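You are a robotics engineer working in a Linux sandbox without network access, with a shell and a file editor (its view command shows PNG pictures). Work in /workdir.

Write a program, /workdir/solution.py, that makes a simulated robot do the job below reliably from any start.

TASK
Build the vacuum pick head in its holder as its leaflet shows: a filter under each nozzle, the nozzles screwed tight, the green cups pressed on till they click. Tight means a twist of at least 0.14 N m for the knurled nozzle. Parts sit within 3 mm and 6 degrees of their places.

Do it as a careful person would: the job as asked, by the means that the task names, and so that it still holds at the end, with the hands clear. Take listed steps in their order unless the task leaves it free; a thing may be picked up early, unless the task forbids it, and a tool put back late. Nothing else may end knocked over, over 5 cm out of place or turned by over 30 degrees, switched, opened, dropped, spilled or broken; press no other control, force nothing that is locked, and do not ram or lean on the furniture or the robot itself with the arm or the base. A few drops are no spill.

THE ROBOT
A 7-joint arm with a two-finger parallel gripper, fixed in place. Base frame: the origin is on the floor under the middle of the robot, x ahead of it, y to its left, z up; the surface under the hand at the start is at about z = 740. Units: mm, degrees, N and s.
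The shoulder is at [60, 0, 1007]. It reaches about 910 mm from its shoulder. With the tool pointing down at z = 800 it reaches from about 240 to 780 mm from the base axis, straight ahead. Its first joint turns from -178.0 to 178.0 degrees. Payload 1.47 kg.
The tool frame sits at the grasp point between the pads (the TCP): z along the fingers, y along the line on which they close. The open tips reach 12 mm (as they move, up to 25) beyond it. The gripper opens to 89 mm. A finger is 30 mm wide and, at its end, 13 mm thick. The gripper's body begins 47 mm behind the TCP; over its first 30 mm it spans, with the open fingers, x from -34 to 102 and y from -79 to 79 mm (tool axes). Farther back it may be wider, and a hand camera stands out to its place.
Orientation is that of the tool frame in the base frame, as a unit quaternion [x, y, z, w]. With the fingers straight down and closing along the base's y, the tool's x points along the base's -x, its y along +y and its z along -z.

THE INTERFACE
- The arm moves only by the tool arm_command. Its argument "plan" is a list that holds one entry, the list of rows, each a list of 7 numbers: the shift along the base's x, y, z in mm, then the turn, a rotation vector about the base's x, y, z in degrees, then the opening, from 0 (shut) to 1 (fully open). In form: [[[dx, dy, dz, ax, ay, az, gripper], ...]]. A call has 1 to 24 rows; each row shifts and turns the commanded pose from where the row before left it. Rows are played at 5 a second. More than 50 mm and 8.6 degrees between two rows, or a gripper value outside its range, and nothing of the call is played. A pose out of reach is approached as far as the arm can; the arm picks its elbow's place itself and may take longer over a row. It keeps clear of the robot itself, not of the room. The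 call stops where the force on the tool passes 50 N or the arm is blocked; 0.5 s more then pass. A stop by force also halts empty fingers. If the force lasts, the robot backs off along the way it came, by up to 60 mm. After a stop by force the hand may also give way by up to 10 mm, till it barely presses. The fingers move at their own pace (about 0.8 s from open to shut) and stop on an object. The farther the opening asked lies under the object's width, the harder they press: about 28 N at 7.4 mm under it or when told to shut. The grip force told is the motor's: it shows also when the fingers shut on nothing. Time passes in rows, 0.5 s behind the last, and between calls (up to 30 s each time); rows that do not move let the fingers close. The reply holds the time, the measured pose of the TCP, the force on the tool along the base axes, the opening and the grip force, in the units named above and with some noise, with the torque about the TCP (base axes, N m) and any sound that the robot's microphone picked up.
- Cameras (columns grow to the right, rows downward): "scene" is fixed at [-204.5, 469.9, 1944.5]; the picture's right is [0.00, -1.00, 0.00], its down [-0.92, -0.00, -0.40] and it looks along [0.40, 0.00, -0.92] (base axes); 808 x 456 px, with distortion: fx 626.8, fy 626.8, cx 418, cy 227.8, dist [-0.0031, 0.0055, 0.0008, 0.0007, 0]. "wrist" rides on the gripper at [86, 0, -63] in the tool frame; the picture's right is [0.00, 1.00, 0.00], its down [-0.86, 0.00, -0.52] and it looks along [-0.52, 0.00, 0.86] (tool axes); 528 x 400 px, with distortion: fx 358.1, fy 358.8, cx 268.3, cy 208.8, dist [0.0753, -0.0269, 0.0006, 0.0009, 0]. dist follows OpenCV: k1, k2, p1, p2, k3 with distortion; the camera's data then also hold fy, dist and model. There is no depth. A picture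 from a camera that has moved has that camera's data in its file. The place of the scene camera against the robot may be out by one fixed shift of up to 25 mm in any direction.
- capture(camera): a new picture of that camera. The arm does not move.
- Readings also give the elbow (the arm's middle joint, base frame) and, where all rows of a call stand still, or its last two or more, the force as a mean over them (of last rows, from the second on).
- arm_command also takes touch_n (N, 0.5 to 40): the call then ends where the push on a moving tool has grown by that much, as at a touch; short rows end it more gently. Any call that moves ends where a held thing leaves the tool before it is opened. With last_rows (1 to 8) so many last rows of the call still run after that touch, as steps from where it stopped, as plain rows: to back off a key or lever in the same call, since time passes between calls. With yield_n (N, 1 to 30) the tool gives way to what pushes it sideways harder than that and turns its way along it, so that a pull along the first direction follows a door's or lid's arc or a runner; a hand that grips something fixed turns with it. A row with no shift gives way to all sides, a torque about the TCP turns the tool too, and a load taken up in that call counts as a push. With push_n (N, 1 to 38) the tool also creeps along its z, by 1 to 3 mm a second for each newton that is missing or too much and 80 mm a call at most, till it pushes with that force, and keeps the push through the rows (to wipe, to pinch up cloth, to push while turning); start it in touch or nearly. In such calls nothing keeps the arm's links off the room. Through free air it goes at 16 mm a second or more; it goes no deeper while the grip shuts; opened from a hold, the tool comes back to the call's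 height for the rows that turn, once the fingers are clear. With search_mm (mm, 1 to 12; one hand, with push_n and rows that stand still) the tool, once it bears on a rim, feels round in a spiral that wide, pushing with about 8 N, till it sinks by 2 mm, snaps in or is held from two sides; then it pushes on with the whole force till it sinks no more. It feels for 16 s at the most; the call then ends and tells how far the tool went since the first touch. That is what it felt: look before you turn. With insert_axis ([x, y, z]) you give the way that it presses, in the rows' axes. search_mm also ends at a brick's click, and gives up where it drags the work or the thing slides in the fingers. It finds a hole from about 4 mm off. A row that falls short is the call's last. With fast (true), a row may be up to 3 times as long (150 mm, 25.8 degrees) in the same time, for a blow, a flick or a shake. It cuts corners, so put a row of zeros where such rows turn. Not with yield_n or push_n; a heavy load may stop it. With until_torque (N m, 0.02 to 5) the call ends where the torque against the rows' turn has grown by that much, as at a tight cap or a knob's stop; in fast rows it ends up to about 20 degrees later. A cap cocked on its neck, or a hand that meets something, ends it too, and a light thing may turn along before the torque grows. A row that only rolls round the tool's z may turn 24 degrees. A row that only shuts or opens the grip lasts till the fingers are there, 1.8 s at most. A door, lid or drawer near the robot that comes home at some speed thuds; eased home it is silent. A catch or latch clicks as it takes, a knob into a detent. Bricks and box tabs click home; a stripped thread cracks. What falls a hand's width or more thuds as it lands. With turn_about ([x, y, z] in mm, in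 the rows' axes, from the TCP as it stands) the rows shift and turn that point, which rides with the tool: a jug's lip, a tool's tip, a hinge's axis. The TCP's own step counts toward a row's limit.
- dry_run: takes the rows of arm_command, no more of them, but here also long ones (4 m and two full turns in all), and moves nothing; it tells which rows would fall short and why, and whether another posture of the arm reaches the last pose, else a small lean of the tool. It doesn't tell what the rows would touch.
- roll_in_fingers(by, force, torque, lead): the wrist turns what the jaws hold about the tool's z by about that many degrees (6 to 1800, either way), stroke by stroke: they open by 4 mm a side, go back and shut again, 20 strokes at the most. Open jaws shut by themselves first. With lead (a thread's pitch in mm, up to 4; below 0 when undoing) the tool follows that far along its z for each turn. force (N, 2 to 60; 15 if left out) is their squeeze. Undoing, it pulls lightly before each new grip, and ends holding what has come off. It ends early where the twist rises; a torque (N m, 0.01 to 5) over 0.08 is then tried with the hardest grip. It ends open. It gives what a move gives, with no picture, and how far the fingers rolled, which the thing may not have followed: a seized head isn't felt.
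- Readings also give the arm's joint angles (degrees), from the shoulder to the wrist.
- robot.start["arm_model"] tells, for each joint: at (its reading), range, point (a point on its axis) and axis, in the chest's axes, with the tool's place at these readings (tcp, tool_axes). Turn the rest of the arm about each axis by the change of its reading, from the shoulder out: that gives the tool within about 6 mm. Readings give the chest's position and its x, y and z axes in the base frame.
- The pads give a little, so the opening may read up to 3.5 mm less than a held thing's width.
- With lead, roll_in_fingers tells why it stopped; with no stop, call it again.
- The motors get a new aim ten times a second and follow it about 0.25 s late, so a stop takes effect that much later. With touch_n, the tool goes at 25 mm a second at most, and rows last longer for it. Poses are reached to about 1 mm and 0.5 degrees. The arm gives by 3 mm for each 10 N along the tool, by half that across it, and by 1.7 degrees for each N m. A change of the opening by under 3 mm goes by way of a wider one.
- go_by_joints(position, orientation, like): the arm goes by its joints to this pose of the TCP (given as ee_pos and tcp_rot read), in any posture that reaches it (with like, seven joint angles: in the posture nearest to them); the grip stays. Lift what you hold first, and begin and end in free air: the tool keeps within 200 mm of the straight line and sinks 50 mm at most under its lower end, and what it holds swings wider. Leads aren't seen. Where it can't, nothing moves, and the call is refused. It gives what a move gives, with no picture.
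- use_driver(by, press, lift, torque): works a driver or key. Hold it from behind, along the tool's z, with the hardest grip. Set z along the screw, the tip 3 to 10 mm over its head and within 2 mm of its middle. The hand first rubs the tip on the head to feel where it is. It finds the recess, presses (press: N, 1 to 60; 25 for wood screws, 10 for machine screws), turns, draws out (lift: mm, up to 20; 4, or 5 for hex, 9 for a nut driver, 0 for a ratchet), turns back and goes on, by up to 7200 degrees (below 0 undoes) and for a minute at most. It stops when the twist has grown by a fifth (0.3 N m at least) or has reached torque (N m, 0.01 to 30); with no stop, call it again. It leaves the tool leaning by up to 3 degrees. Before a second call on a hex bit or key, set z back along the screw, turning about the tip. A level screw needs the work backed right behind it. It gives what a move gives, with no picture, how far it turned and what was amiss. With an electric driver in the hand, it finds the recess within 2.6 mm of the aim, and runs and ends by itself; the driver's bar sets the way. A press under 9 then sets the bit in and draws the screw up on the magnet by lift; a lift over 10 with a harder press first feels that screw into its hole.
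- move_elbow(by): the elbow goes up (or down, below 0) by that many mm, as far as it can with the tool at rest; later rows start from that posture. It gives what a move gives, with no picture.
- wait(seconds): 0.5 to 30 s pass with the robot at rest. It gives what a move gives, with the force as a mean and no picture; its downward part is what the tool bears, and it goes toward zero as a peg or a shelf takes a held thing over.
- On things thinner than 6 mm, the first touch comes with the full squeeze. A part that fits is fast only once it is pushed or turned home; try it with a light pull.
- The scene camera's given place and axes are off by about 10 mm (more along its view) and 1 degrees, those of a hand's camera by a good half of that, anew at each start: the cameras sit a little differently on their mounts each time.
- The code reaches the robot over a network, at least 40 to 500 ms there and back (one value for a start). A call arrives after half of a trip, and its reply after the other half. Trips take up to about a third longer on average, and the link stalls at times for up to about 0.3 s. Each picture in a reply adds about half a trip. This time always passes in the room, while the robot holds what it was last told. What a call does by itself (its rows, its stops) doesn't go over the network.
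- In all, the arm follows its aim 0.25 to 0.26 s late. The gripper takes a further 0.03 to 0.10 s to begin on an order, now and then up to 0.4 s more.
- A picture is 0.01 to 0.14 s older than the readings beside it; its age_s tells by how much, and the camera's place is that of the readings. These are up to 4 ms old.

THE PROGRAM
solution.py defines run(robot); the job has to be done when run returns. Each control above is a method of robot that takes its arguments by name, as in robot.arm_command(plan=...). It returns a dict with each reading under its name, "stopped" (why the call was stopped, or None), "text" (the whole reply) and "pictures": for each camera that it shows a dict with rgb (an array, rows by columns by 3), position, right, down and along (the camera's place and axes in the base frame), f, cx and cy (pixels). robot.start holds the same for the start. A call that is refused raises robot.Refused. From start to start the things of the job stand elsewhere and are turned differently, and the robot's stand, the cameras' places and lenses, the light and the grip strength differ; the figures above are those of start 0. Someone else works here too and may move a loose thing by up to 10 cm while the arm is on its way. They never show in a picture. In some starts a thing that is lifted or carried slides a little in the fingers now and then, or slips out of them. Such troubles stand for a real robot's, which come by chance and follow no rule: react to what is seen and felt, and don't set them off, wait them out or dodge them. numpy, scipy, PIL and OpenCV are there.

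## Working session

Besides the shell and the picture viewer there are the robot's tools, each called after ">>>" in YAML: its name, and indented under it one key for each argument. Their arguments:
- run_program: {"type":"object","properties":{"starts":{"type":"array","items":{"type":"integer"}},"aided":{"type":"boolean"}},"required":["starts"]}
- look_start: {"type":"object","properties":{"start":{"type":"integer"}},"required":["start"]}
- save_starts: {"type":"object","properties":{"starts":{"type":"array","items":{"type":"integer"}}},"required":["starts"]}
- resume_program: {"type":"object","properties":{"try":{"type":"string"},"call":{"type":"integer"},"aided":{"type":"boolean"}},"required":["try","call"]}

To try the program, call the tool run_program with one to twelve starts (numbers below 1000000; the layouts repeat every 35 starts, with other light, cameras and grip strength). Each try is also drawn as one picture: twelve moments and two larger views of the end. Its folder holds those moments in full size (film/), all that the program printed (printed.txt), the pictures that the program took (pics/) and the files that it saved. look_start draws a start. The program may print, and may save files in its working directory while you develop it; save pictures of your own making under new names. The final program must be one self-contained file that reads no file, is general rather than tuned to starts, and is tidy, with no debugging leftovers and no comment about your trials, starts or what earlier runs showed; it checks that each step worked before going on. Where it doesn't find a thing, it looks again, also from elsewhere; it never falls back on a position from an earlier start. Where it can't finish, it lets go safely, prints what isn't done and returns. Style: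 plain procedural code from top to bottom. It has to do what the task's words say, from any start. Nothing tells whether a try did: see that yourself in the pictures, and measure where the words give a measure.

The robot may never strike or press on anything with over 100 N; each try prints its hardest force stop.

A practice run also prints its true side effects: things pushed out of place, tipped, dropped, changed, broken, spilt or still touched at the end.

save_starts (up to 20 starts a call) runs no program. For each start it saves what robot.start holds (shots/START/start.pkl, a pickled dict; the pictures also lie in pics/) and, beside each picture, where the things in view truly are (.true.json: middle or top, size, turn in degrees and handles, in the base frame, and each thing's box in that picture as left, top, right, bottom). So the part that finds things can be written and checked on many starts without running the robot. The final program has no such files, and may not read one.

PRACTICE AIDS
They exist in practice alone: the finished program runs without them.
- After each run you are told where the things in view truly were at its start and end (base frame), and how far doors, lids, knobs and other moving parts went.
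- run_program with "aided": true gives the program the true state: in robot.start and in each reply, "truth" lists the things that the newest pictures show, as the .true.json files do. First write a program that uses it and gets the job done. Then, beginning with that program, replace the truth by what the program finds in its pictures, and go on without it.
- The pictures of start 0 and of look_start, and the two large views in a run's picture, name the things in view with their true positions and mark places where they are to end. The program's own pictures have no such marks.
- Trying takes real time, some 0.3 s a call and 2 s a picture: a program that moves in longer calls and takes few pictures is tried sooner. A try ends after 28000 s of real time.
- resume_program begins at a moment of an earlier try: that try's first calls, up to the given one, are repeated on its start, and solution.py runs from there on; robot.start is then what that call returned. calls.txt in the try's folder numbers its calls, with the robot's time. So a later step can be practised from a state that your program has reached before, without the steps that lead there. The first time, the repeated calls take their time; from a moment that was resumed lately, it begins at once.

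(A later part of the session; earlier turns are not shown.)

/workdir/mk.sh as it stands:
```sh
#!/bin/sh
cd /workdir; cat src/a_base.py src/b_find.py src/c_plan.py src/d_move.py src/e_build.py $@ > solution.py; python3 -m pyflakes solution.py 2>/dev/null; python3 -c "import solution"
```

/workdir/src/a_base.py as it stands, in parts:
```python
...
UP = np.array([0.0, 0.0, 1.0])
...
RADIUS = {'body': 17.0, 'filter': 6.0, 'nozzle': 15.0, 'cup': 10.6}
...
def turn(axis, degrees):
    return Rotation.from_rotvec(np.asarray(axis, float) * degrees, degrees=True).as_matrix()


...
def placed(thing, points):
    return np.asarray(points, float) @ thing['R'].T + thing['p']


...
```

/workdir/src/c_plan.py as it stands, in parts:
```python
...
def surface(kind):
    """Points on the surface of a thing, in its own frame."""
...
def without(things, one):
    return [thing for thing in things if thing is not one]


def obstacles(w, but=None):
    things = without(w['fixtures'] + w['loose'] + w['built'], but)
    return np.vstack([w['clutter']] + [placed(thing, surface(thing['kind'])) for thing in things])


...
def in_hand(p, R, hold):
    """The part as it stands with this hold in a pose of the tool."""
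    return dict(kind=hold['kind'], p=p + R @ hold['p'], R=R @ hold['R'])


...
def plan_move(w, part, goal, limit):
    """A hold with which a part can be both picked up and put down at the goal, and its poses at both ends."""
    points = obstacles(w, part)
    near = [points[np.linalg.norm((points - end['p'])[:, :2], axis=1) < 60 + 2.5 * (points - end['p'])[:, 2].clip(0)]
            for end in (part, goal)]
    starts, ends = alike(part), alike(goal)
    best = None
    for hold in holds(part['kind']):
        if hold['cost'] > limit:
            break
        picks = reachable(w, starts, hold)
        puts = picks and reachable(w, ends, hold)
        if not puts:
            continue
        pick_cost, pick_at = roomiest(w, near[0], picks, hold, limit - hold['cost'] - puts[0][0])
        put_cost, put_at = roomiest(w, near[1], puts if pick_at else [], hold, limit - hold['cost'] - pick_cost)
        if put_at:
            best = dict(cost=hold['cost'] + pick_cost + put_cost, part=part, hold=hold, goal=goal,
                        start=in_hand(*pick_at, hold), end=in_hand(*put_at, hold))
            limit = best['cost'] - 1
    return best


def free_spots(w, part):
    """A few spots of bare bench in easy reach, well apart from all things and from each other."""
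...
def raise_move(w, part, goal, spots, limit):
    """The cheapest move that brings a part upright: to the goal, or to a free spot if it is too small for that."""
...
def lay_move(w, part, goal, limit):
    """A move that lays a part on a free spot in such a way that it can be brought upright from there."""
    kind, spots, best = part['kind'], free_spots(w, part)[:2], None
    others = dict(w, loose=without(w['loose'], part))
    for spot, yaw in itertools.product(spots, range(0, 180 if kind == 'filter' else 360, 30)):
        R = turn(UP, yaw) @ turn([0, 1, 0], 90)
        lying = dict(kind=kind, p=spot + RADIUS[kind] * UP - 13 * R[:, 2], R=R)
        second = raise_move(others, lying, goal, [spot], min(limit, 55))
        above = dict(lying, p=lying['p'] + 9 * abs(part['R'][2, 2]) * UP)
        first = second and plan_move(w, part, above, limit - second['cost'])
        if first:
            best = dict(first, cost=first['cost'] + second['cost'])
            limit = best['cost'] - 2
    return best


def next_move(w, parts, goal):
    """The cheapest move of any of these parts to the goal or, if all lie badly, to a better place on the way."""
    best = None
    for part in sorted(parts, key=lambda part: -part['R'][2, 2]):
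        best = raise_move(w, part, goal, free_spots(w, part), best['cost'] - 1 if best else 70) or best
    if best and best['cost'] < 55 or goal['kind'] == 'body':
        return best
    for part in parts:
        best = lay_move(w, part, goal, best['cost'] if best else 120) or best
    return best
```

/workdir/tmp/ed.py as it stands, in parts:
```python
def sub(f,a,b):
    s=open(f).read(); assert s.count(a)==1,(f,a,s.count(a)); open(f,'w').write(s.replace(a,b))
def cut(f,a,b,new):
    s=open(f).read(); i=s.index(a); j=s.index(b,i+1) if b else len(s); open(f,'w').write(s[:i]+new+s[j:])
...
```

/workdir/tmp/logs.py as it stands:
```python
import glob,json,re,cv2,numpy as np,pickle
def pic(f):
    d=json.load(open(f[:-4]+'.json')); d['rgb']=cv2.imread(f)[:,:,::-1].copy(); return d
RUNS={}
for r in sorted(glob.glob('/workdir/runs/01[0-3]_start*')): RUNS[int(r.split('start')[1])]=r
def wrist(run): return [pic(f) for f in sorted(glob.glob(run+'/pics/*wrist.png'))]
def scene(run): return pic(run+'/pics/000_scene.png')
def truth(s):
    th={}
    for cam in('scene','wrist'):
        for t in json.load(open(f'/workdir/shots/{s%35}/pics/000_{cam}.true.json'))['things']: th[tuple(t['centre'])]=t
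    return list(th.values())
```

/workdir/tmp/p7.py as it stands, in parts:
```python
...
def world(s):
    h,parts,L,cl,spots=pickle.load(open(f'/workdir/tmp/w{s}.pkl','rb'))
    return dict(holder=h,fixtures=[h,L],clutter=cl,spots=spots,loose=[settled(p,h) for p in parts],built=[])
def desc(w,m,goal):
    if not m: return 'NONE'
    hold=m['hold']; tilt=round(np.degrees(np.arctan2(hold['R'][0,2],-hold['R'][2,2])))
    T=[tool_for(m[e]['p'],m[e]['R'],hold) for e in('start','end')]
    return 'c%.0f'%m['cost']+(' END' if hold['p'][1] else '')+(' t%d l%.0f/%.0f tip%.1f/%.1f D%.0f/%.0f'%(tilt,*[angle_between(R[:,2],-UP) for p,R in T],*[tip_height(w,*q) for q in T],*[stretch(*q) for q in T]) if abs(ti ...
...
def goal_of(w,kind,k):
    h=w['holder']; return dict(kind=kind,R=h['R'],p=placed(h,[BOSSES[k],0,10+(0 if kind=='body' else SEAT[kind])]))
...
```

```bash
cd /workdir && cat src/e_build.py; cat src/z_dev.py
```

```text
# ---------------------------------------------------------------- picking and putting

def holding(w, hold):
    return abs(w['reply']['grip_width'] - hold['width']) < 4.5


def let_go(w, hold):
    """Opens the fingers a little and draws the hand back."""
    set_fingers(w, hold['width'] + GAP)
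    shift(w, -HOVER * pose(w)[1][:, 2])


def seen_again(views, part, least):
    """The part as new pictures show it near its known pose, or None if the last of them doesn't."""
    spin = 8 if part['R'][2, 2] ** 2 < 0.5 or part['kind'] == 'body' else 0.02
    seen = fit(views[-1:], part, [4, 4, 0.02, 0.02, 0.02, spin], (12, 6, 3, 2))
    return fit(views, seen, [2, 2, 0.02, 0.02, 0.02, spin], (4, 2)) if seen['score'] > least else None


def pick(w, part, hold):
    """Takes a part between the pads and lifts it. Gives the hold as measured, or None if the part isn't there."""
    p, R = tool_for(part['p'], part['R'], hold)
    set_fingers(w, hold['width'] + GAP)
    if travel(w, p - HOVER * R[:, 2], R):
        return None
    above = look(w)
    part = seen_again([above], part, 0.45)
    if not part:
        return None
    p, R = tool_for(part['p'], part['R'], hold)
    low = tip_height(w, p, R) < 2
    straight(w, p - HOVER * R[:, 2], R)
    blocked = straight(w, p + 3 * low * UP, R, 4, touch_n=4)
    if low and not blocked:
        shift(w, -7 * UP, 0.7, touch_n=2)
    part = not blocked and seen_again([above, look(w)], part, 0.25)
    if part and np.linalg.norm(tool_for(part['p'], part['R'], hold)[0] - p) < 3:
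        set_fingers(w, 0)
    if w['opening'] or not holding(w, hold):
        let_go(w, hold)
        return None
    p, R = pose(w)
    x, _, z = (part['p'] - p) @ R
    shift(w, HOVER * UP, 10)
    return dict(hold, p=np.array([x, hold['p'][1], z]))


def after_slide(w, hold):
    """The hold as a new picture shows it, since a carried part may have slid along its axis or otherwise."""
    view = look(w)
    part = in_hand(view['p'], view['R'], hold)
    seen = fit([view], part, [0.05, 0.2, 4, 0.02, 0.1, 0.02], (14, 8, 4, 3), part['R'])
    if seen['score'] < 0.55:
        seen = fit([view], part, [4, 0.2, 4, 0.02, 10, 0.02], (20, 14, 8, 4, 3), part['R'])
    elif np.linalg.norm(seen['p'] - part['p']) < 1:
        return hold
    if seen['score'] < 0.55:
        return hold
    return dict(hold, p=(seen['p'] - view['p']) @ view['R'], R=view['R'].T @ seen['R'])


def put_down(w, hold, end):
    """Sets the held part down on the bench. Tells whether it was still held there."""
    p, R = tool_for(end['p'], end['R'], hold)
    travel(w, p + 20 * UP, R, hold)
    if not holding(w, hold):
        return False
    shift(w, (p[2] - 4 - pose(w)[0][2]) * UP, 1.2, touch_n=2.5)
    part = in_hand(*pose(w), hold)
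    let_go(w, hold)
    drop = placed(end, surface(end['kind']))[:, 2].min() - w['holder']['p'][2]
    w['loose'].append(dict(end, p=np.append(part['p'][:2], end['p'][2] - drop)))
    return True


def aim(w, p, R):
    """Goes to a pose, and again while it is missed by more than half a millimetre."""
    for _ in range(4):
        straight(w, p, R, 8)
        if np.linalg.norm((pose(w)[0] - p)[:2]) < 0.5:
            break


def put_in(w, hold, end):
    """Lowers the held part into its seat, feeling for it if need be. Tells whether it got there."""
    kind = hold['kind']
    p, R = tool_for(end['p'], end['R'], hold)
    if travel(w, p + (DEPTH[kind] + 22) * UP, R, hold) or not holding(w, hold):
        return False
    if kind != 'body':
        hold = after_slide(w, hold)
        p, R = tool_for(end['p'], end['R'], hold)
    highest = p[2] + (7 if kind == 'body' else 3)
    aim(w, p + (DEPTH[kind] + 5) * UP, R)
    w['heard'] = ''
    shift(w, (p[2] - 2 - pose(w)[0][2]) * UP, 1.2, touch_n=12 if kind == 'cup' else 8)
    if pose(w)[0][2] > highest and 'snap' not in w['heard'] and holding(w, hold):
        play(w, [pose(w)] * 2, push_n=10, search_mm=4, insert_axis=[0, 0, -1])
    if kind == 'cup' and 'snap' not in w['heard'] and pose(w)[0][2] < highest:
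        shift(w, -8 * UP, 1, touch_n=22)
    return holding(w, hold) and (pose(w)[0][2] < highest or kind == 'cup' and 'snap' in w['heard'])


# ---------------------------------------------------------------- building

def screw_tight(w, nozzle):
    """Turns a nozzle on its boss until the twist is reached. One that binds too early is undone again."""
    hold = holds('nozzle')[0]
    _, grip_at = roomiest(w, obstacles(w), reachable(w, alike(nozzle), hold), hold, 100)
    if not grip_at or travel(w, grip_at[0] + HOVER * UP, grip_at[1]):
        return False
    tight, rolled = False, 0
    if not straight(w, *grip_at, 4, touch_n=4):
        for _ in range(4):
            tight = 'torque' in str(command(w, 'roll_in_fingers', by=1500, force=15, torque=TORQUE, lead=PITCH))
            rolled += abs(w['reply']['fingers rolled'])
            if tight:
                break
    if tight and rolled < 720:
        tight = False
        command(w, 'roll_in_fingers', by=-rolled - 180, force=30, lead=-PITCH)
    let_go(w, hold)
    return tight


def measure_body(w, body):
    views = [prepared(w, view) for view in tour(w, INSPECTION)]
    return views, fit(views, body, [2, 2, 5, 0.1, 0.1, 2], (9, 5, 3, 2))


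def seen_at(views, goal):
    return fit(views, goal, [0.2, 0.2, 5, 0.02, 0.02, 0.02], (12, 6, 3, 2))


def sits_right(seen, goal):
    return seen['score'] > 0.35 and np.linalg.norm(seen['p'] - goal['p']) < 4


def finish_step(w, hold, goal):
    """Lets go of a part in its seat, tightens it if it is a nozzle and looks whether it sits right."""
    let_go(w, hold)
    fast = goal['kind'] != 'nozzle' or screw_tight(w, goal)
    if goal['kind'] == 'nozzle' and fast:
        goal = dict(goal, p=goal['p'] - 3.7 * UP)
    if goal['kind'] == 'body':
        seen = measure_body(w, goal)[1]
    else:
        seen = seen_at([look(w)], goal)
        if not sits_right(seen, goal):
            seen = seen_at([prepared(w, view) for view in tour(w, INSPECTION)], goal)
    if fast and sits_right(seen, goal):
        w['built'].append(seen if goal['kind'] == 'body' else goal)
        return True
    if seen['score'] > 0.35:
        w['loose'].append(seen)
    else:
        survey(w)
    return False


def build_step(w, goal):
    """Brings one of the loose parts to its seat, trying again as things turn out. Tells whether it is there."""
    searches = list(SEARCHES)
    for _ in range(12):
        straighten_arm(w)
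        move = next_move(w, [part for part in w['loose'] if part['kind'] == goal['kind']], goal)
        if not move and not searches:
            break
        hold = move and pick(w, move['start'], move['hold'])
        if not hold:
            survey(w, *(() if move else searches.pop()))
            continue
        w['loose'] = without(w['loose'], move['part'])
        if move['goal'] is not goal:
            placed_down = put_down(w, hold, move['end'])
        elif put_in(w, hold, move['end']):
            if finish_step(w, hold, goal):
                return True
            continue
        else:
            placed_down = holding(w, hold) and set_aside(w, hold, move['end'])
        if not placed_down:
            survey(w)
    return False


def set_aside(w, hold, end):
    shift(w, (DEPTH[hold['kind']] + 22) * UP, 5)
    return put_down(w, hold, dict(end, p=free_spots(w, end)[0]))


def run(robot):
    w = dict(robot=robot, reply=robot.start, offset=np.zeros(3), opening=OPEN, heard='',
             fixtures=[], loose=[], built=[], clutter=np.zeros((0, 3)))
    find_parts(w, find_holder(w))
    if not build_step(w, dict(w['holder'], kind='body', p=placed(w['holder'], SEAT['body'] * UP))):
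        print('Not done: body')
        return
    for kind in PROFILES:
        body = w['built'][0]
        for x in BOSSES:
            if not build_step(w, dict(body, kind=kind, p=placed(body, [x, 0, SEAT[kind]]))):
                print('Not done:', kind, x)
                return
        w['built'][0] = measure_body(w, body)[1]


import pickle as _pickle
np.set_printoptions(suppress=True, precision=1, linewidth=250)
_LOG = []
_S = dict(n=0, pic=0, w=None)
def _wrap(name, after):
    f = globals()[name]
    def g(*a, **k):
        r = f(*a, **k)
        after(r, *a, **k)
        return r
    globals()[name] = g
def _note(*a):
    line = '[%d p%d] ' % (_S['n'], _S['pic']) + ' '.join(str(x) for x in a)
    open('dev.txt', 'a').write(line + '\n')
def _cmd(r, w, control, **k):
    _S['n'] += 1; _S['w'] = w
    q = w['reply']
    extra = [l for l in q['text'].split('\n') if l.startswith(('heard', 'out of', 'fingers r')) or 'search' in l or 'sank' in l]
    if r or extra or control != 'arm_command' or 'search_mm' in k:
        _note('   ', control, {a: b for a, b in k.items() if a not in ('plan', 'position', 'orientation', 'like')}, 't', q['time'], np.array(q['ee_pos']), 'F', q['wrist_force'], 'w', q['grip_width'], str(r)[:70], extra, np.array(q['joint angles']).round().astype(int) if control == 'move_elbow' else '')
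_wrap('command', _cmd)
def _snap(r, w):
    _S['pic'] += 1
    _LOG.append(('snap', _S['pic'], w['reply']['grip_width'], _S['truth'], w['reply']['ee_pos'], w['reply']['tcp_rot']))
_wrap('snapshot', _snap)
def _rel(w, p): return (p - w['holder']['p']) @ w['holder']['R']
def _holder(r, w):
    _note('holder', w['holder']['p'], '%.2f' % w['holder']['score'], w['mount'])
    _LOG.append(('cal', w['holder'], w['mount'].copy(), w['bench']))
_wrap('find_holder', _holder)
_wrap('find_parts', lambda r, w, v: _note('parts', ' '.join('%s%s%s' % (p['kind'][0], p['p'].round().astype(int), '' if p['R'][2, 2] > .99 else 'az%.1f' % p['R'][2, 2]) for p in w['loose'])))
_wrap('fit', lambda r, *a, **k: _S.update(fit=r))
def _seen(r, views, part, least):
    _note('  seen', part['kind'], part['p'], 'LOST %.2f' % _S['fit']['score'] if not r else '%s %.2f' % (r['p'] - part['p'], r['score']))
    _LOG.append(('seen', _S['pic'], part, r))
_wrap('seen_again', _seen)
def _held(r, w, hold):
    _note('  held', hold['p'], 'same' if r is hold else 'SLID %s %.1f' % (r['p'] - hold['p'], angle_between(r['R'][:, 2], hold['R'][:, 2])), '%.2f' % _S['fit']['score'])
    _LOG.append(('held', _S['pic'], hold, _S['fit']))
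_wrap('after_slide', _held)
_wrap('aim', lambda r, w, p, R: _note('  aim', pose(w)[0] - p, np.array(w['reply']['joint angles']).round().astype(int)))
_wrap('put_in', lambda r, w, hold, end: _note(' put', hold['kind'], r, in_hand(*pose(w), hold)['p'] - end['p']))
_wrap('put_down', lambda r, w, hold, end: _note(' down', hold['kind'], r, end['p'], np.array(w['reply']['joint angles']).round().astype(int)))
_wrap('pick', lambda r, w, part, hold: _note(' pick', r and r['p'] - hold['p'], w['reply']['grip_width'], np.array(w['reply']['joint angles']).round().astype(int)))
_wrap('screw_tight', lambda r, w, n: _note(' screw', r))
_wrap('measure_body', lambda r, w, b: _note('body', _rel(w, r[1]['p']), '%.2f deg %.2f' % ((heading(r[1]['R'][:, 0]) - heading(w['holder']['R'][:, 0]) + 90) % 180 - 90, r[1]['score'])))
_wrap('seen_at', lambda r, v, goal: (_note(' sits', sits_right(r, goal), r['p'] - goal['p'], '%.2f' % r['score']), _LOG.append(('sits', _S['pic'], goal, r))))
def _next(r, w, parts, goal):
    if not r: return _note('plan', goal['kind'], 'NONE', len(parts))
    h = r['hold']
    _note('plan', goal['kind'], 'c%.0f t%.0f' % (r['cost'], np.degrees(np.arctan2(h['R'][0, 2], -h['R'][2, 2]))), h['p'], ['%.0f' % angle_between(tool_for(r[e]['p'], r[e]['R'], h)[1][:, 2], -UP) for e in ('start', 'end')], 'STAGE' * (r['goal'] is not goal))
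_wrap('next_move', _next)
_wrap('travel', lambda r, w, p, R, hold=None: r and _note('   travel', r[:60], p, pose(w)[0], np.array(w['reply']['joint angles'])))
class _Robot:
    def __init__(s, robot): s.r = robot
    def __getattr__(s, n): return getattr(s.r, n)
    def capture(s, **k):
        r = s.r.capture(**k); _S['n'] += 1; _S['truth'] = r.get('truth'); return r
_run = run
def run(robot):
    try:
        _run(_Robot(robot))
    finally:
        _pickle.dump(_LOG, open('dev.pkl', 'wb'))
```

```bash
cd /workdir && cat tmp/ed.py tmp/lg.sh tmp/p7.py tmp/dv.py; ls tmp | head -100; ls; ls runs | tail -30
```

```text
def sub(f,a,b):
    s=open(f).read(); assert s.count(a)==1,(f,a,s.count(a)); open(f,'w').write(s.replace(a,b))
def cut(f,a,b,new):
    s=open(f).read(); i=s.index(a); j=s.index(b,i+1) if b else len(s); open(f,'w').write(s[:i]+new+s[j:])
A,B,C,D,E,Z=['/workdir/src/%s.py'%n for n in('a_base','b_find','c_plan','d_move','e_build','z_dev')]
#!/bin/sh
# lg.sh run [from-pattern]
sed 's/stopped in row [0-9]*: //; s/the force on the tool changed by as much as was ask/TOUCH/; s/arm_command //; s/.push_n.: 10, .search_mm.: 4, .insert_axis.: .0, 0, -1./SEARCH/; s/it sank and bears.*/SANK/; s/.size.: \[[^]]*\], //; s/, .foot_top_z.*//; s/roll_in_fingers {[^}]*}/ROLL/; s/the twist at the wrist rose to the torque asked for/TIGHT/; s/  */ /g' /workdir/runs/$1/dev.txt | sed -n "/${2:-holder}/,\$p" | cut -c1-170
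from dv import *
import time
def world(s):
    h,parts,L,cl,spots=pickle.load(open(f'/workdir/tmp/w{s}.pkl','rb'))
    return dict(holder=h,fixtures=[h,L],clutter=cl,spots=spots,loose=[settled(p,h) for p in parts],built=[])
def desc(w,m,goal):
    if not m: return 'NONE'
    hold=m['hold']; tilt=round(np.degrees(np.arctan2(hold['R'][0,2],-hold['R'][2,2])))
    T=[tool_for(m[e]['p'],m[e]['R'],hold) for e in('start','end')]
    return 'c%.0f'%m['cost']+(' END' if hold['p'][1] else '')+(' t%d l%.0f/%.0f tip%.1f/%.1f D%.0f/%.0f'%(tilt,*[angle_between(R[:,2],-UP) for p,R in T],*[tip_height(w,*q) for q in T],*[stretch(*q) for q in T]) if abs(tilt)>10 or m['cost']>14 else '')+(' S' if m['goal'] is not goal else '')
def solve(w,part,goal):
    out=''
    for _ in range(4):
        m=next_move(w,[part],goal); out+=' |'+goal['kind'][0]+' '+desc(w,m,goal)
        w['loose']=without(w['loose'],part)
        if not m or m['goal'] is goal: break
        e=m['end']; part=dict(e,p=e['p']-UP*(placed(e,surface(e['kind']))[:,2].min()-w['holder']['p'][2])); w['loose'].append(part)
    return out
def goal_of(w,kind,k):
    h=w['holder']; return dict(kind=kind,R=h['R'],p=placed(h,[BOSSES[k],0,10+(0 if kind=='body' else SEAT[kind])]))
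if __name__=='__main__':
  mode=sys.argv[1]
  for s in map(int,sys.argv[2:]):
    w=world(s); h=w['holder']; out='%d'%s; t=time.time(); rng=np.random.default_rng(s)
    for kind in HEIGHT:
        for k,part in enumerate(sorted([p for p in w['loose'] if p['kind']==kind],key=lambda p:-p['R'][2,2])):
            goal=goal_of(w,kind,k)
            if kind==mode and k==2:
                w['loose']=without(w['loose'],part); tree=cKDTree(obstacles(w)[:,:2])
                while 1:
                    R=turn(UP,rng.uniform(0,360))@turn([0,1,0],90)
                    part=dict(kind=kind,R=R,p=placed(h,[rng.uniform(-160,160),rng.uniform(-140,140),RADIUS[kind]]))
                    d=tree.query(placed(part,surface(kind))[:,:2])[0].min()
                    if d>2.5: break
                w['loose'].append(part); print(s,((middle(part)-h['p'])@h['R'])[:2].round(),'gap %.0f'%d,solve(w,part,goal),'%.0fs'%(time.time()-t),flush=True); break
            if mode=='all': out+=solve(w,part,goal)
            else: w['loose']=without(w['loose'],part)
            w['built'].append(goal)
        if kind==mode: break
    if mode=='all': print(out,'%.1fs'%(time.time()-t),flush=True)
import sys,pickle,glob; sys.path.insert(0,'/workdir/tmp')
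from logs import pic
for f in 'a_base b_find c_plan d_move e_build'.split(): exec(open(f'/workdir/src/{f}.py').read())
np.set_printoptions(suppress=True,precision=2,linewidth=200)
def loadrun(run):
    run='/workdir/runs/'+run; L=pickle.load(open(run+'/dev.pkl','rb')); files=sorted(glob.glob(run+'/pics/*wrist.png'))
    cal=[e for e in L if e[0]=='cal'][-1]; w=dict(holder=cal[1],mount=cal[2],bench=cal[3])
    widths={e[1]:e[2] for e in L if e[0]=='snap'}
    off=len(files)-len(widths)
    def view(k): return prepared(w,as_view(pic(files[k-1+off]),widths[k]))
    return w,L,view
def draw(v,things,sc=1,box=None,chan=None):
    im=v['rgb'][:,:,::-1].copy() if chan is None else cv2.cvtColor(np.clip(v[chan]*(255 if chan[:2]=='is' else 2),0,255).astype(np.uint8),cv2.COLOR_GRAY2BGR)
    im=(255*(im/255.)**0.75).astype(np.uint8)
    o=np.zeros(2)
    if box is not None:
        c=project(v,box[0]); r=box[1]; o=np.round(c)-r
        im=cv2.getRectSubPix(im,(2*r+1,2*r+1),tuple(map(float,np.round(c))))
    im=cv2.resize(im,None,fx=sc,fy=sc,interpolation=cv2.INTER_CUBIC)
    for t in things:
        _,px,n,off,_=find_edges(v,t,2)
        for q,e in zip(px,off): cv2.circle(im,tuple(np.round((q-o+.5)*sc-.5).astype(int)),1,(0,0,255) if not abs(e)<1 else (255,255,255),-1)
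    return im
def sheet(ims,cols,out='/workdir/tmp/a.png'):
    h=max(i.shape[0] for i in ims);w=max(i.shape[1] for i in ims)
    ims=[np.pad(i,((0,h-i.shape[0]),(0,w-i.shape[1]),(0,0))) for i in ims]
    while len(ims)%cols: ims.append(ims[0]*0)
    cv2.imwrite(out,np.vstack([np.hstack(ims[k:k+cols]) for k in range(0,len(ims),cols)]))
a.png
b.png
c.png
c1.py
c2.py
c3.py
c4.py
cal.pkl
cal0.npy
cal1.npy
dv.py
ed.py
g1.py
g2.py
geo.py
h1.py
holders.pkl
lg.sh
logs.py
m.py
o1.txt
o2.txt
p1.py
p2.py
p3.py
p4.py
p5.py
p6.py
p7.py
q1.py
q2.py
q3.py
q4.py
q5.py
s1.png
s2.png
s3.png
s4.png
s5.png
sheet.py
st.py
t2.py
w0.pkl
w1.pkl
w1.png
w10.pkl
w11.pkl
w12.pkl
w13.pkl
w14.pkl
w15.pkl
w16.pkl
w17.pkl
w18.pkl
w19.pkl
w2.pkl
w20.pkl
w21.pkl
w22.pkl
w23.pkl
w24.pkl
w26.pkl
w27.pkl
w3.pkl
w31.pkl
w32.pkl
w33.pkl
w4.pkl
w47.pkl
w5.pkl
w6.pkl
w7.pkl
w8.pkl
w9.pkl
x1.py
lib0.py
mk.sh
pics
runs
shots
solution.py
src
start0
tmp
012_start47
013_start10
013_start12
013_start20
013_start21
013_start22
013_start23
013_start24
013_start26
013_start27
013_start31
013_start32
013_start33
014_start14
014_start2
014_start3
014_start6
015_start2
016_start0
016_start10
016_start11
016_start14
016_start16
016_start24
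016_start26
016_start27
016_start31
016_start33
016_start5
016_start9
```

View /workdir/start0/pics/000_scene.png

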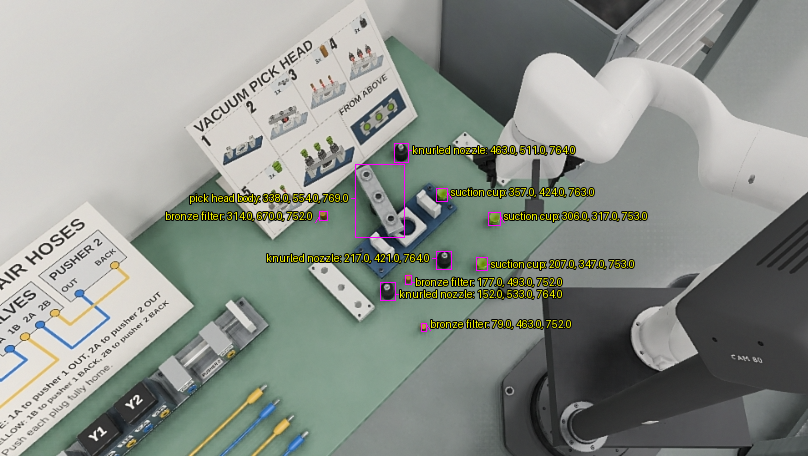

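```bash
cd /workdir/tmp && cat > e1.py <<'EOF'
from ed import *
cut(C,'def next_move(',None,'''def next_move(w, parts, goal):
    """The cheapest move of any of these parts to the goal or, if all lie badly, to a better place on the way."""
    best = None
    for part in sorted(parts, key=lambda part: -part['R'][2, 2]):
        spots = free_spots(w, part) + part.get('laid_at', [])
        best = raise_move(w, part, goal, spots, best['cost'] - 1 if best else 70) or best
    if best and (best['cost'] < 45 or 'laid_at' in best['part']) or goal['kind'] == 'body':
        return best
    for part in parts:
        best = lay_move(w, part, goal, best['cost'] + 10 * (best['goal'] is goal) if best else 120) or best
    return best
''')
sub(C,"lying = dict(kind=kind, p=spot + RADIUS[kind] * UP - 13 * R[:, 2], R=R)","lying = dict(kind=kind, p=spot + RADIUS[kind] * UP - 13 * R[:, 2], R=R, laid_at=[spot])")
sub(C,"start=in_hand(*pick_at, hold), end=in_hand(*put_at, hold))","start=in_hand(*pick_at, hold), end=dict(goal, **in_hand(*put_at, hold)))")
EOF
python3 e1.py; (python3 p7.py filter 0 1 2 3 4 5 6 7 8 9 10 11 > o1.txt 2>&1 &) ; python3 p7.py all 10 24 27 31 32; python3 p7.py nozzle 0 1 2 3 4 5 6 7; cat o1.txt
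```

```text
10 |b c2 |f c7 |f c6 |f c6 |n c2 |n c4 |n c2 |c c5 |c c2 |c c66 t-130 l50/40 tip1.6/2.6 D575/437 S |c c30 t-60 l30/60 tip4.8/97.5 D462/583 42.7s
24 |b c7 |f c6 |f c6 |f c6 |n c3 |n c3 |n c3 |c c2 |c c2 |c c64 t-130 l50/40 tip1.6/2.6 D463/431 S |c c28 t-40 l50/40 tip5.1/99.7 D426/570 31.2s
27 |b c2 |f c6 |f c6 |f c6 |n c2 |n c2 |n c3 |c c2 |c c2 |c c36 t-90 l2/0 tip8.5/8.9 D425/378 S |c c29 t-40 l50/40 tip5.1/99.7 D558/568 27.9s
31 |b c1 |f c6 |f c6 |f c6 |n c2 |n c2 |n c5 |c c8 |c c4 |c c64 t-130 l50/40 tip1.6/2.7 D440/463 S |c c29 t-40 l50/40 tip5.1/99.7 D476/580 36.8s
32 |b c2 |f c6 |f c6 |f c7 |n c2 |n c2 |n c2 |c c2 |c c2 |c c68 t-130 l50/40 tip1.6/2.7 D614/550 S |c c30 t-60 l30/60 tip3.3/100.1 D452/561 41.1s
0 [ -72. -153.] gap 85  |n c43 t60 l30/60 tip2.8/4.7 D278/439 S |n c2 5s
1 [-88.  92.] gap 22  |n c38 t-80 l14/10 tip10.0/9.9 D592/463 S |n c29 t-40 l50/40 tip3.1/3.9 D582/576 S |n c2 34s
2 [-83. 104.] gap 35  |n c36 t-80 l10/10 tip9.9/9.9 D584/482 S |n c29 t-40 l50/40 tip3.1/3.8 D547/589 S |n c2 23s
3 [-78. 108.] gap 11  |n c37 t-100 l10/10 tip9.9/9.9 D625/413 S |n c29 t-40 l50/40 tip3.1/3.9 D592/588 S |n c2 28s
4 [-93. 126.] gap 12  |n c38 t-100 l14/10 tip10.0/9.9 D540/499 S |n c29 t-40 l50/40 tip3.1/3.8 D412/596 S |n c2 27s
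5 [-169. -131.] gap 39  |n c28 t-40 l50/40 tip3.5/3.8 D534/579 S |n c2 2s
6 [-143.  123.] gap 11  |n c38 t100 l10/10 tip9.9/9.9 D610/403 S |n c29 t-40 l50/40 tip3.1/3.9 D527/584 S |n c2 24s
7 [127.  53.] gap 9  |n c35 t-100 l10/10 tip9.9/9.9 D580/364 S |n c28 t-40 l50/40 tip3.1/3.9 D469/564 S |n c2 31s
0 [ -73. -140.] gap 57  |f c53 t-90 l0/0 tip4.0/4.0 D394/374 S |f c39 t-40 l50/40 tip0.4/1.5 D402/548 S |f c6 30s
1 [ 136. -109.] gap 6  |f c52 t-90 l0/0 tip4.0/4.0 D438/436 S |f c39 t-40 l50/40 tip0.4/1.5 D573/583 S |f c6 28s
2 [-74.  96.] gap 42  |f c53 t-90 l0/0 tip4.0/4.0 D554/474 S |f c53 t-90 l0/0 tip4.0/4.0 D474/474 S |f c53 t-90 l0/0 tip4.0/4.0 D474/474 S |f c53 t-90 l0/0 tip4.0/4.0 D474/474 S 96s
3 [-81.  96.] gap 35  |f c61 t-100 l10/10 tip3.0/3.0 D635/441 S |f c39 t-40 l50/40 tip0.4/1.6 D580/584 S |f c6 38s
4 [ -1. 144.] gap 7  |f NONE 32s
5 [-157. -129.] gap 48  |f c39 t-40 l50/40 tip0.4/1.5 D532/584 S |f c6 5s
6 [144.  37.] gap 8  |f c54 t-90 l0/0 tip4.0/4.0 D524/419 S |f c39 t-40 l50/40 tip0.4/1.5 D425/590 S |f c6 22s
7 [127.  65.] gap 16  |f c52 t-90 l0/0 tip4.0/4.0 D545/473 S |f c39 t-40 l50/40 tip0.4/1.5 D439/575 S |f c6 22s
8 [144. -47.] gap 9  |f c71 END t180 l0/0 tip1.0/1.0 D485/410 S |f c39 t-40 l50/40 tip0.4/1.6 D585/539 S |f c6 28s
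9 [ 79. 109.] gap 10  |f c77 END t180 l10/0 tip0.5/1.0 D624/442 S |f c39 t-40 l50/40 tip0.4/1.6 D576/590 S |f c6 32s
```

```bash
cd /workdir/tmp && cat o1.txt | tail -2; cat > p8.py <<'EOF'
from p7 import *
s=2; w=world(s); h=w['holder']; rng=np.random.default_rng(s)
w['loose']=[p for p in w['loose'] if p['kind'] in('nozzle','cup')]
w['built']=[goal_of(w,'body',0),goal_of(w,'filter',0),goal_of(w,'filter',1)]
goal=goal_of(w,'filter',2); kind='filter'
tree=cKDTree(obstacles(w)[:,:2])
while 1:
    R=turn(UP,rng.uniform(0,360))@turn([0,1,0],90)
    part=dict(kind=kind,R=R,p=placed(h,[rng.uniform(-160,160),rng.uniform(-140,140),RADIUS[kind]]))
    d=tree.query(placed(part,surface(kind))[:,:2])[0].min()
    if d>2.5: break
w['loose'].append(part)
m=next_move(w,[part],goal); print(desc(w,m,goal), m['end'], m['goal'])
w['loose']=without(w['loose'],part)
for e in (m['goal'],m['end']):
    m2=raise_move(w,e,goal,e['laid_at'],70); print(desc(w,m2,goal))
    part=dict(e,p=e['p']-UP*(placed(e,surface(e['kind']))[:,2].min()-w['holder']['p'][2])); print(part['p']-e['p'])
    m2=raise_move(w,part,goal,e['laid_at'],70); print(desc(w,m2,goal))
EOF
python3 p8.py
```

```text
9 [ 79. 109.] gap 10  |f c77 END t180 l10/0 tip0.5/1.0 D624/442 S |f c39 t-40 l50/40 tip0.4/1.6 D576/590 S |f c6 32s
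10 [-83.  98.] gap 45  |f c52 t-90 l0/0 tip4.0/4.1 D548/443 S |f c42 t-40 l50/40 tip0.4/1.6 D376/590 S |f c6 25s
c53 t-90 l0/0 tip4.0/4.0 D554/474 S {'kind': 'filter', 'p': array([154.54, 541.36, 745.96]), 'R': array([[ 0.,  0., -1.],
       [ 0., -1., -0.],
       [-1.,  0., -0.]]), 'laid_at': [array([143.54, 541.36, 739.96])]} {'kind': 'filter', 'p': array([130.54, 541.36, 745.96]), 'R': array([[ 0.,  0.,  1.],
       [ 0.,  1.,  0.],
       [-1.,  0.,  0.]]), 'laid_at': [array([143.54, 541.36, 739.96])]}
c39 t-40 l50/40 tip0.4/1.5 D546/580 S
[0.   0.   0.03]
c39 t-40 l50/40 tip0.4/1.5 D546/580 S
NONE
[0.   0.   0.03]
NONE
```

```bash
cd /workdir/tmp && cat > e1.py <<'EOF'
from ed import *
sub(C,"axis=1) < 60 + 2.5 * (points - end['p'])[:, 2].clip(0)]","axis=1) < 150 + 2 * (points - end['p'])[:, 2].clip(0)]")
EOF
python3 e1.py; (python3 p7.py filter 0 1 2 3 4 5 6 7 8 9 10 11 > o1.txt 2>&1 &) ; python3 p7.py all 10 24 27 31 32; python3 p7.py cup 0 1 2 3 4 5 6 7; sleep 45; cat o1.txt
```

```text
10 |b c2 |f c7 |f c6 |f c6 |n c2 |n c4 |n c2 |c c5 |c c2 |c c67 t-130 l50/40 tip1.6/2.6 D610/523 S |c c31 t-60 l30/60 tip3.3/100.1 D391/582 48.3s
24 |b c7 |f c6 |f c6 |f c6 |n c3 |n c3 |n c3 |c c2 |c c2 |c c64 t-130 l50/40 tip1.6/2.6 D463/431 S |c c28 t-40 l50/40 tip5.1/99.7 D426/570 35.3s
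27 |b c2 |f c6 |f c6 |f c6 |n c2 |n c2 |n c3 |c c2 |c c2 |c c36 t-90 l2/0 tip8.5/8.9 D425/376 S |c c28 t-40 l50/40 tip5.1/99.7 D478/568 22.9s
31 |b c1 |f c6 |f c6 |f c6 |n c2 |n c2 |n c5 |c c8 |c c4 |c c64 t-130 l50/40 tip1.6/2.7 D440/463 S |c c29 t-40 l50/40 tip5.1/99.7 D476/580 36.3s
32 |b c2 |f c6 |f c6 |f c7 |n c2 |n c2 |n c2 |c c2 |c c2 |c c68 t-130 l50/40 tip1.6/2.7 D614/550 S |c c30 t-60 l30/60 tip3.3/100.1 D452/561 38.4s
0 [ -73. -141.] gap 86  |c c38 t-60 l30/60 tip2.9/100.1 D279/570 1s
1 [ 136. -109.] gap 60  |c c37 t-60 l30/60 tip2.9/100.1 D300/582 1s
2 [-74.  96.] gap 40  |c c37 t-90 l0/0 tip8.6/8.6 D548/473 S |c c30 t-60 l30/60 tip3.3/100.1 D510/576 22s
3 [-81.  97.] gap 31  |c c45 t-100 l10/10 tip4.0/4.1 D633/456 S |c c29 t-40 l50/40 tip5.1/99.8 D540/579 37s
4 [-98. 116.] gap 30  |c c37 t-90 l0/0 tip8.6/8.6 D542/474 S |c c30 t-60 l30/60 tip3.3/100.1 D557/573 23s
5 [-158. -129.] gap 43  |c c29 t-50 l40/50 tip3.2/99.3 D509/588 1s
6 [143.  37.] gap 20  |c c36 t-90 l0/0 tip8.6/8.6 D524/372 S |c c29 t-40 l50/40 tip5.1/99.7 D530/591 24s
7 [127.  64.] gap 11  |c c42 t-60 l31/60 tip4.5/97.5 D428/556 1s
0 [ -73. -140.] gap 57  |f c53 t-90 l0/0 tip4.0/4.0 D394/374 S |f c39 t-40 l50/40 tip0.4/1.5 D402/548 S |f c6 29s
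1 [ 136. -109.] gap 6  |f c52 t-90 l0/0 tip4.0/4.0 D438/436 S |f c39 t-40 l50/40 tip0.4/1.5 D573/583 S |f c6 27s
2 [-74.  96.] gap 42  |f c53 t-90 l0/0 tip4.0/4.0 D554/477 S |f c39 t-40 l50/40 tip0.4/1.5 D587/594 S |f c6 24s
3 [-81.  96.] gap 35  |f c61 t-100 l10/10 tip3.0/3.0 D635/441 S |f c39 t-40 l50/40 tip0.4/1.6 D580/566 S |f c6 27s
4 [ -1. 144.] gap 7  |f NONE 29s
5 [-157. -129.] gap 48  |f c39 t-40 l50/40 tip0.4/1.5 D532/584 S |f c6 4s
6 [144.  37.] gap 8  |f c54 t-90 l0/0 tip4.0/4.0 D524/419 S |f c39 t-40 l50/40 tip0.4/1.5 D425/584 S |f c6 25s
7 [127.  65.] gap 16  |f c53 t-90 l0/0 tip4.0/4.0 D545/473 S |f c38 t-40 l50/40 tip0.4/1.5 D439/574 S |f c6 23s
8 [144. -47.] gap 9  |f c70 END t180 l0/0 tip1.0/1.0 D485/410 S |f c39 t-40 l50/40 tip0.4/1.6 D526/466 S |f c6 33s
9 [ 79. 109.] gap 10  |f c77 END t180 l10/0 tip0.5/1.0 D624/442 S |f c39 t-40 l50/40 tip0.4/1.6 D576/569 S |f c6 38s
10 [-83.  98.] gap 45  |f c52 t-90 l0/0 tip4.0/4.1 D548/436 S |f c39 t-40 l50/40 tip0.4/1.6 D480/590 S |f c6 26s
11 [ 17. -72.] gap 23  |f c54 t-90 l0/0 tip4.0/4.1 D485/413 S |f c39 t-40 l50/40 tip0.4/1.6 D496/522 S |f c6 24s
```

```bash
cd /workdir && ./mk.sh src/z_dev.py
```

```text
(no output)
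```

>>> run_program:
  starts: [10,26,27,5,11,32,24,15]

```text
start 10: the program ran to its end; ended at 866 s after 265 calls; force stops 0; side effects: none; picture: runs/017_start10/film.png
truly, at the start (base frame, mm): pick head body middle [544.0, 21.0, 769.0], turned 126.0 degrees; bronze filter middle [395.0, 247.0, 752.0], turned -168.0 degrees; bronze filter middle [594.0, 301.0, 752.0], turned -46.0 degrees; bronze filter middle [590.0, 403.0, 752.0], turned 100.0 degrees; knurled nozzle middle [648.0, 245.0, 764.0], turned 49.0 degrees; suction cup middle [673.0, 195.0, 753.0], turned 31.0 degrees; knurled nozzle middle [337.0, 219.0, 764.0], turned -51.0 degrees; suction cup middle [455.0, 125.0, 753.0], turned 66.0 degrees; knurled nozzle middle [618.0, 334.0, 764.0], turned -43.0 degrees; suction cup middle [670.0, 150.0, 753.0], turned -17.0 degrees; pick head leaflet middle [727.0, 444.0, 873.0], turned -45.0 degrees
truly, at the end (base frame, mm): pick head body middle [534.0, 251.0, 779.0], turned 135.0 degrees; knurled nozzle middle [573.0, 212.0, 823.0], turned -17.0 degrees; suction cup middle [494.0, 291.0, 851.0], turned 86.0 degrees; knurled nozzle middle [494.0, 291.0, 823.0], turned -96.0 degrees; suction cup middle [534.0, 251.0, 851.0], turned 72.0 degrees; knurled nozzle middle [534.0, 251.0, 823.0], turned -38.0 degrees; suction cup middle [573.0, 212.0, 851.0], turned -113.0 degrees; pick head leaflet middle [727.0, 444.0, 873.0], turned -45.0 degrees; yellow hose plug middle [202.0, 524.0, 747.0], turned -135.0 degrees; blue hose plug middle [176.0, 498.0, 747.0], turned 45.0 degrees

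start 26: the program ran to its end; ended at 800 s after 266 calls; force stops 0; side effects: none; picture: runs/017_start26/film.png
truly, at the start (base frame, mm): pick head body middle [118.0, 583.0, 769.0], turned 74.0 degrees; bronze filter middle [284.0, 311.0, 752.0], turned -92.0 degrees; bronze filter middle [118.0, 401.0, 752.0], turned 52.0 degrees; bronze filter middle [224.0, 658.0, 752.0], turned -169.0 degrees; knurled nozzle middle [385.0, 134.0, 764.0], turned 7.0 degrees; suction cup middle [421.0, 280.0, 753.0], turned -70.0 degrees; knurled nozzle middle [171.0, 384.0, 764.0], turned 0.0 degrees; suction cup middle [285.0, 485.0, 763.0], turned 171.0 degrees; knurled nozzle middle [354.0, 237.0, 764.0], turned 161.0 degrees; suction cup middle [406.0, 388.0, 753.0], turned -102.0 degrees; pick head leaflet middle [502.0, 523.0, 873.0], turned -48.0 degrees
truly, at the end (base frame, mm): pick head body middle [287.0, 427.0, 779.0], turned -45.0 degrees; knurled nozzle middle [287.0, 427.0, 823.0], turned 51.0 degrees; suction cup middle [248.0, 467.0, 851.0], turned -124.0 degrees; knurled nozzle middle [248.0, 467.0, 823.0], turned 26.0 degrees; suction cup middle [326.0, 387.0, 851.0], turned -174.0 degrees; knurled nozzle middle [326.0, 387.0, 823.0], turned -124.0 degrees; suction cup middle [287.0, 427.0, 851.0], turned -58.0 degrees; pick head leaflet middle [502.0, 523.0, 873.0], turned -48.0 degrees

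start 27: the program ran to its end; ended at 869 s after 316 calls; force stops 0; side effects: none; picture: runs/017_start27/film.png
truly, at the start (base frame, mm): pick head body middle [289.0, 354.0, 769.0], turned -36.0 degrees; bronze filter middle [216.0, 309.0, 752.0], turned -87.0 degrees; bronze filter middle [125.0, 648.0, 752.0], turned 56.0 degrees; bronze filter middle [351.0, 555.0, 752.0], turned 38.0 degrees; knurled nozzle middle [436.0, 190.0, 764.0], turned 120.0 degrees; suction cup middle [439.0, 349.0, 751.0], turned 71.0 degrees; knurled nozzle middle [146.0, 441.0, 764.0], turned 98.0 degrees; suction cup middle [189.0, 478.0, 753.0], turned 7.0 degrees; knurled nozzle middle [518.0, 420.0, 764.0], turned -164.0 degrees; suction cup middle [386.0, 220.0, 753.0], turned 169.0 degrees
truly, at the end (base frame, mm): pick head body middle [322.0, 463.0, 779.0], turned -45.0 degrees; knurled nozzle middle [362.0, 423.0, 823.0], turned -155.0 degrees; suction cup middle [362.0, 423.0, 851.0], turned 38.0 degrees; knurled nozzle middle [322.0, 463.0, 823.0], turned 87.0 degrees; suction cup middle [283.0, 503.0, 851.0], turned 11.0 degrees; knurled nozzle middle [283.0, 503.0, 823.0], turned -79.0 degrees; suction cup middle [322.0, 463.0, 851.0], turned -146.0 degrees; pick head leaflet middle [514.0, 629.0, 873.0], turned -43.0 degrees; yellow hose plug middle [-10.0, 737.0, 747.0], turned -135.0 degrees

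start 5: the program ran to its end; ended at 783 s after 255 calls; force stops 0; side effects: none; picture: runs/017_start5/film.png
truly, at the start (base frame, mm): pick head body middle [273.0, 449.0, 769.0], turned -168.0 degrees; bronze filter middle [409.0, 301.0, 752.0], turned -151.0 degrees; bronze filter middle [492.0, 475.0, 752.0], turned 79.0 degrees; bronze filter middle [141.0, 604.0, 752.0], turned 148.0 degrees; knurled nozzle middle [459.0, 583.0, 764.0], turned 22.0 degrees; suction cup middle [542.0, 485.0, 753.0], turned -84.0 degrees; knurled nozzle middle [620.0, 423.0, 764.0], turned -67.0 degrees; suction cup middle [473.0, 320.0, 753.0], turned 175.0 degrees; knurled nozzle middle [689.0, 398.0, 764.0], turned -3.0 degrees; suction cup middle [536.0, 403.0, 753.0], turned -164.0 degrees; blue hose plug middle [34.0, 710.0, 747.0], turned 45.0 degrees; yellow hose plug middle [61.0, 737.0, 747.0], turned -135.0 degrees
truly, at the end (base frame, mm): pick head body middle [393.0, 463.0, 779.0], turned -45.0 degrees; knurled nozzle middle [433.0, 423.0, 823.0], turned 27.0 degrees; suction cup middle [433.0, 423.0, 851.0], turned -160.0 degrees; knurled nozzle middle [393.0, 463.0, 823.0], turned -22.0 degrees; suction cup middle [393.0, 463.0, 851.0], turned -170.0 degrees; knurled nozzle middle [353.0, 502.0, 823.0], turned 63.0 degrees; suction cup middle [353.0, 502.0, 851.0], turned -99.0 degrees; pick head leaflet middle [575.0, 665.0, 873.0], turned -45.0 degrees; yellow hose plug middle [61.0, 737.0, 747.0], turned -135.0 degrees; blue hose plug middle [34.0, 710.0, 747.0], turned 45.0 degrees

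start 11: the program ran to its end; ended at 731 s after 263 calls; force stops 0; side effects: none; picture: runs/017_start11/film.png
truly, at the start (base frame, mm): pick head body middle [411.0, 363.0, 769.0], turned -80.0 degrees; bronze filter middle [518.0, 550.0, 752.0], turned 41.0 degrees; bronze filter middle [288.0, 512.0, 752.0], turned -106.0 degrees; bronze filter middle [105.0, 617.0, 752.0], turned 127.0 degrees; knurled nozzle middle [220.0, 512.0, 764.0], turned 65.0 degrees; suction cup middle [413.0, 495.0, 763.0], turned -169.0 degrees; knurled nozzle middle [291.0, 436.0, 764.0], turned 17.0 degrees; suction cup middle [258.0, 471.0, 753.0], turned -129.0 degrees; knurled nozzle middle [639.0, 552.0, 764.0], turned -74.0 degrees; suction cup middle [386.0, 665.0, 753.0], turned 99.0 degrees
truly, at the end (base frame, mm): pick head body middle [358.0, 569.0, 779.0], turned -45.0 degrees; knurled nozzle middle [318.0, 608.0, 823.0], turned 51.0 degrees; suction cup middle [397.0, 529.0, 851.0], turned -104.0 degrees; knurled nozzle middle [358.0, 569.0, 823.0], turned 90.0 degrees; suction cup middle [358.0, 569.0, 851.0], turned -133.0 degrees; knurled nozzle middle [397.0, 529.0, 823.0], turned -18.0 degrees; suction cup middle [318.0, 608.0, 851.0], turned 94.0 degrees; pick head leaflet middle [471.0, 791.0, 873.0], turned -46.0 degrees; yellow hose plug middle [25.0, 843.0, 747.0], turned -135.0 degrees; blue hose plug middle [-1.0, 816.0, 747.0], turned 45.0 degrees; yellow hose plug middle [-29.0, 788.0, 747.0], turned 45.0 degrees

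start 32: the program ran to its end; ended at 786 s after 294 calls; force stops 0; side effects: none; picture: runs/017_start32/film.png
truly, at the start (base frame, mm): pick head body middle [61.0, 530.0, 769.0], turned -117.0 degrees; bronze filter middle [396.0, 410.0, 752.0], turned 103.0 degrees; bronze filter middle [405.0, 592.0, 752.0], turned -168.0 degrees; bronze filter middle [232.0, 568.0, 752.0], turned -125.0 degrees; knurled nozzle middle [208.0, 619.0, 764.0], turned -84.0 degrees; suction cup middle [576.0, 626.0, 753.0], turned 85.0 degrees; knurled nozzle middle [498.0, 395.0, 764.0], turned 152.0 degrees; suction cup middle [561.0, 376.0, 753.0], turned -46.0 degrees; knurled nozzle middle [255.0, 324.0, 764.0], turned -50.0 degrees; suction cup middle [280.0, 606.0, 753.0], turned 163.0 degrees
truly, at the end (base frame, mm): pick head body middle [350.0, 505.0, 779.0], turned 180.0 degrees; knurled nozzle middle [406.0, 505.0, 823.0], turned -95.0 degrees; suction cup middle [406.0, 505.0, 851.0], turned 68.0 degrees; knurled nozzle middle [294.0, 505.0, 823.0], turned 152.0 degrees; suction cup middle [350.0, 505.0, 851.0], turned -25.0 degrees; knurled nozzle middle [350.0, 505.0, 823.0], turned -53.0 degrees; suction cup middle [294.0, 505.0, 851.0], turned 144.0 degrees; pick head leaflet middle [303.0, 769.0, 873.0], turned 1.0 degrees; yellow hose plug middle [-78.0, 464.0, 747.0], turned -90.0 degrees; blue hose plug middle [-78.0, 426.0, 747.0], turned 90.0 degrees

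start 24: the program ran to its end; ended at 924 s after 300 calls; force stops 0; side effects: none; picture: runs/017_start24/film.png
truly, at the start (base frame, mm): pick head body middle [159.0, 702.0, 769.0], turned 51.0 degrees; bronze filter middle [247.0, 430.0, 752.0], turned -127.0 degrees; bronze filter middle [392.0, 528.0, 752.0], turned -5.0 degrees; bronze filter middle [191.0, 408.0, 752.0], turned -85.0 degrees; knurled nozzle middle [503.0, 226.0, 764.0], turned -109.0 degrees; suction cup middle [329.0, 228.0, 753.0], turned 51.0 degrees; knurled nozzle middle [456.0, 494.0, 764.0], turned -68.0 degrees; suction cup middle [555.0, 280.0, 753.0], turned -89.0 degrees; knurled nozzle middle [505.0, 384.0, 764.0], turned 30.0 degrees; suction cup middle [354.0, 585.0, 753.0], turned 142.0 degrees
truly, at the end (base frame, mm): pick head body middle [322.0, 463.0, 779.0], turned 135.0 degrees; knurled nozzle middle [322.0, 463.0, 823.0], turned -23.0 degrees; suction cup middle [322.0, 463.0, 851.0], turned 76.0 degrees; knurled nozzle middle [283.0, 503.0, 823.0], turned -162.0 degrees; suction cup middle [361.0, 423.0, 851.0], turned -159.0 degrees; knurled nozzle middle [361.0, 423.0, 823.0], turned 26.0 degrees; suction cup middle [283.0, 503.0, 851.0], turned 146.0 degrees; pick head leaflet middle [502.0, 646.0, 873.0], turned -47.0 degrees; yellow hose plug middle [-10.0, 737.0, 747.0], turned -135.0 degrees; blue hose plug middle [-36.0, 710.0, 747.0], turned 45.0 degrees

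start 15: the program ran to its end; ended at 1156 s after 458 calls; force stops 0; side effects: none; picture: runs/017_start15/film.png
truly, at the start (base frame, mm): pick head body middle [324.0, 354.0, 769.0], turned -67.0 degrees; bronze filter middle [76.0, 539.0, 752.0], turned 43.0 degrees; bronze filter middle [182.0, 519.0, 752.0], turned -139.0 degrees; bronze filter middle [140.0, 514.0, 752.0], turned -49.0 degrees; knurled nozzle middle [435.0, 279.0, 764.0], turned 138.0 degrees; suction cup middle [518.0, 486.0, 753.0], turned -130.0 degrees; knurled nozzle middle [413.0, 555.0, 764.0], turned 166.0 degrees; suction cup middle [503.0, 555.0, 753.0], turned 150.0 degrees; knurled nozzle middle [221.0, 768.0, 764.0], turned 68.0 degrees; suction cup middle [234.0, 468.0, 753.0], turned 27.0 degrees; blue hose plug middle [-93.0, 724.0, 747.0], turned 45.0 degrees; yellow hose plug middle [-65.0, 753.0, 747.0], turned 45.0 degrees; blue hose plug middle [-36.0, 781.0, 747.0], turned 45.0 degrees
truly, at the end (base frame, mm): pick head body middle [322.0, 534.0, 779.0], turned -45.0 degrees; knurled nozzle middle [282.0, 573.0, 823.0], turned 173.0 degrees; suction cup middle [362.0, 494.0, 851.0], turned -83.0 degrees; knurled nozzle middle [322.0, 534.0, 823.0], turned 173.0 degrees; suction cup middle [282.0, 573.0, 851.0], turned 24.0 degrees; knurled nozzle middle [362.0, 494.0, 823.0], turned 84.0 degrees; suction cup middle [322.0, 534.0, 851.0], turned 4.0 degrees; pick head leaflet middle [515.0, 727.0, 873.0], turned -45.0 degrees; yellow hose plug middle [-10.0, 807.0, 747.0], turned -135.0 degrees; blue hose plug middle [-36.0, 781.0, 747.0], turned 45.0 degrees; yellow hose plug middle [-65.0, 753.0, 747.0], turned 45.0 degrees
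```

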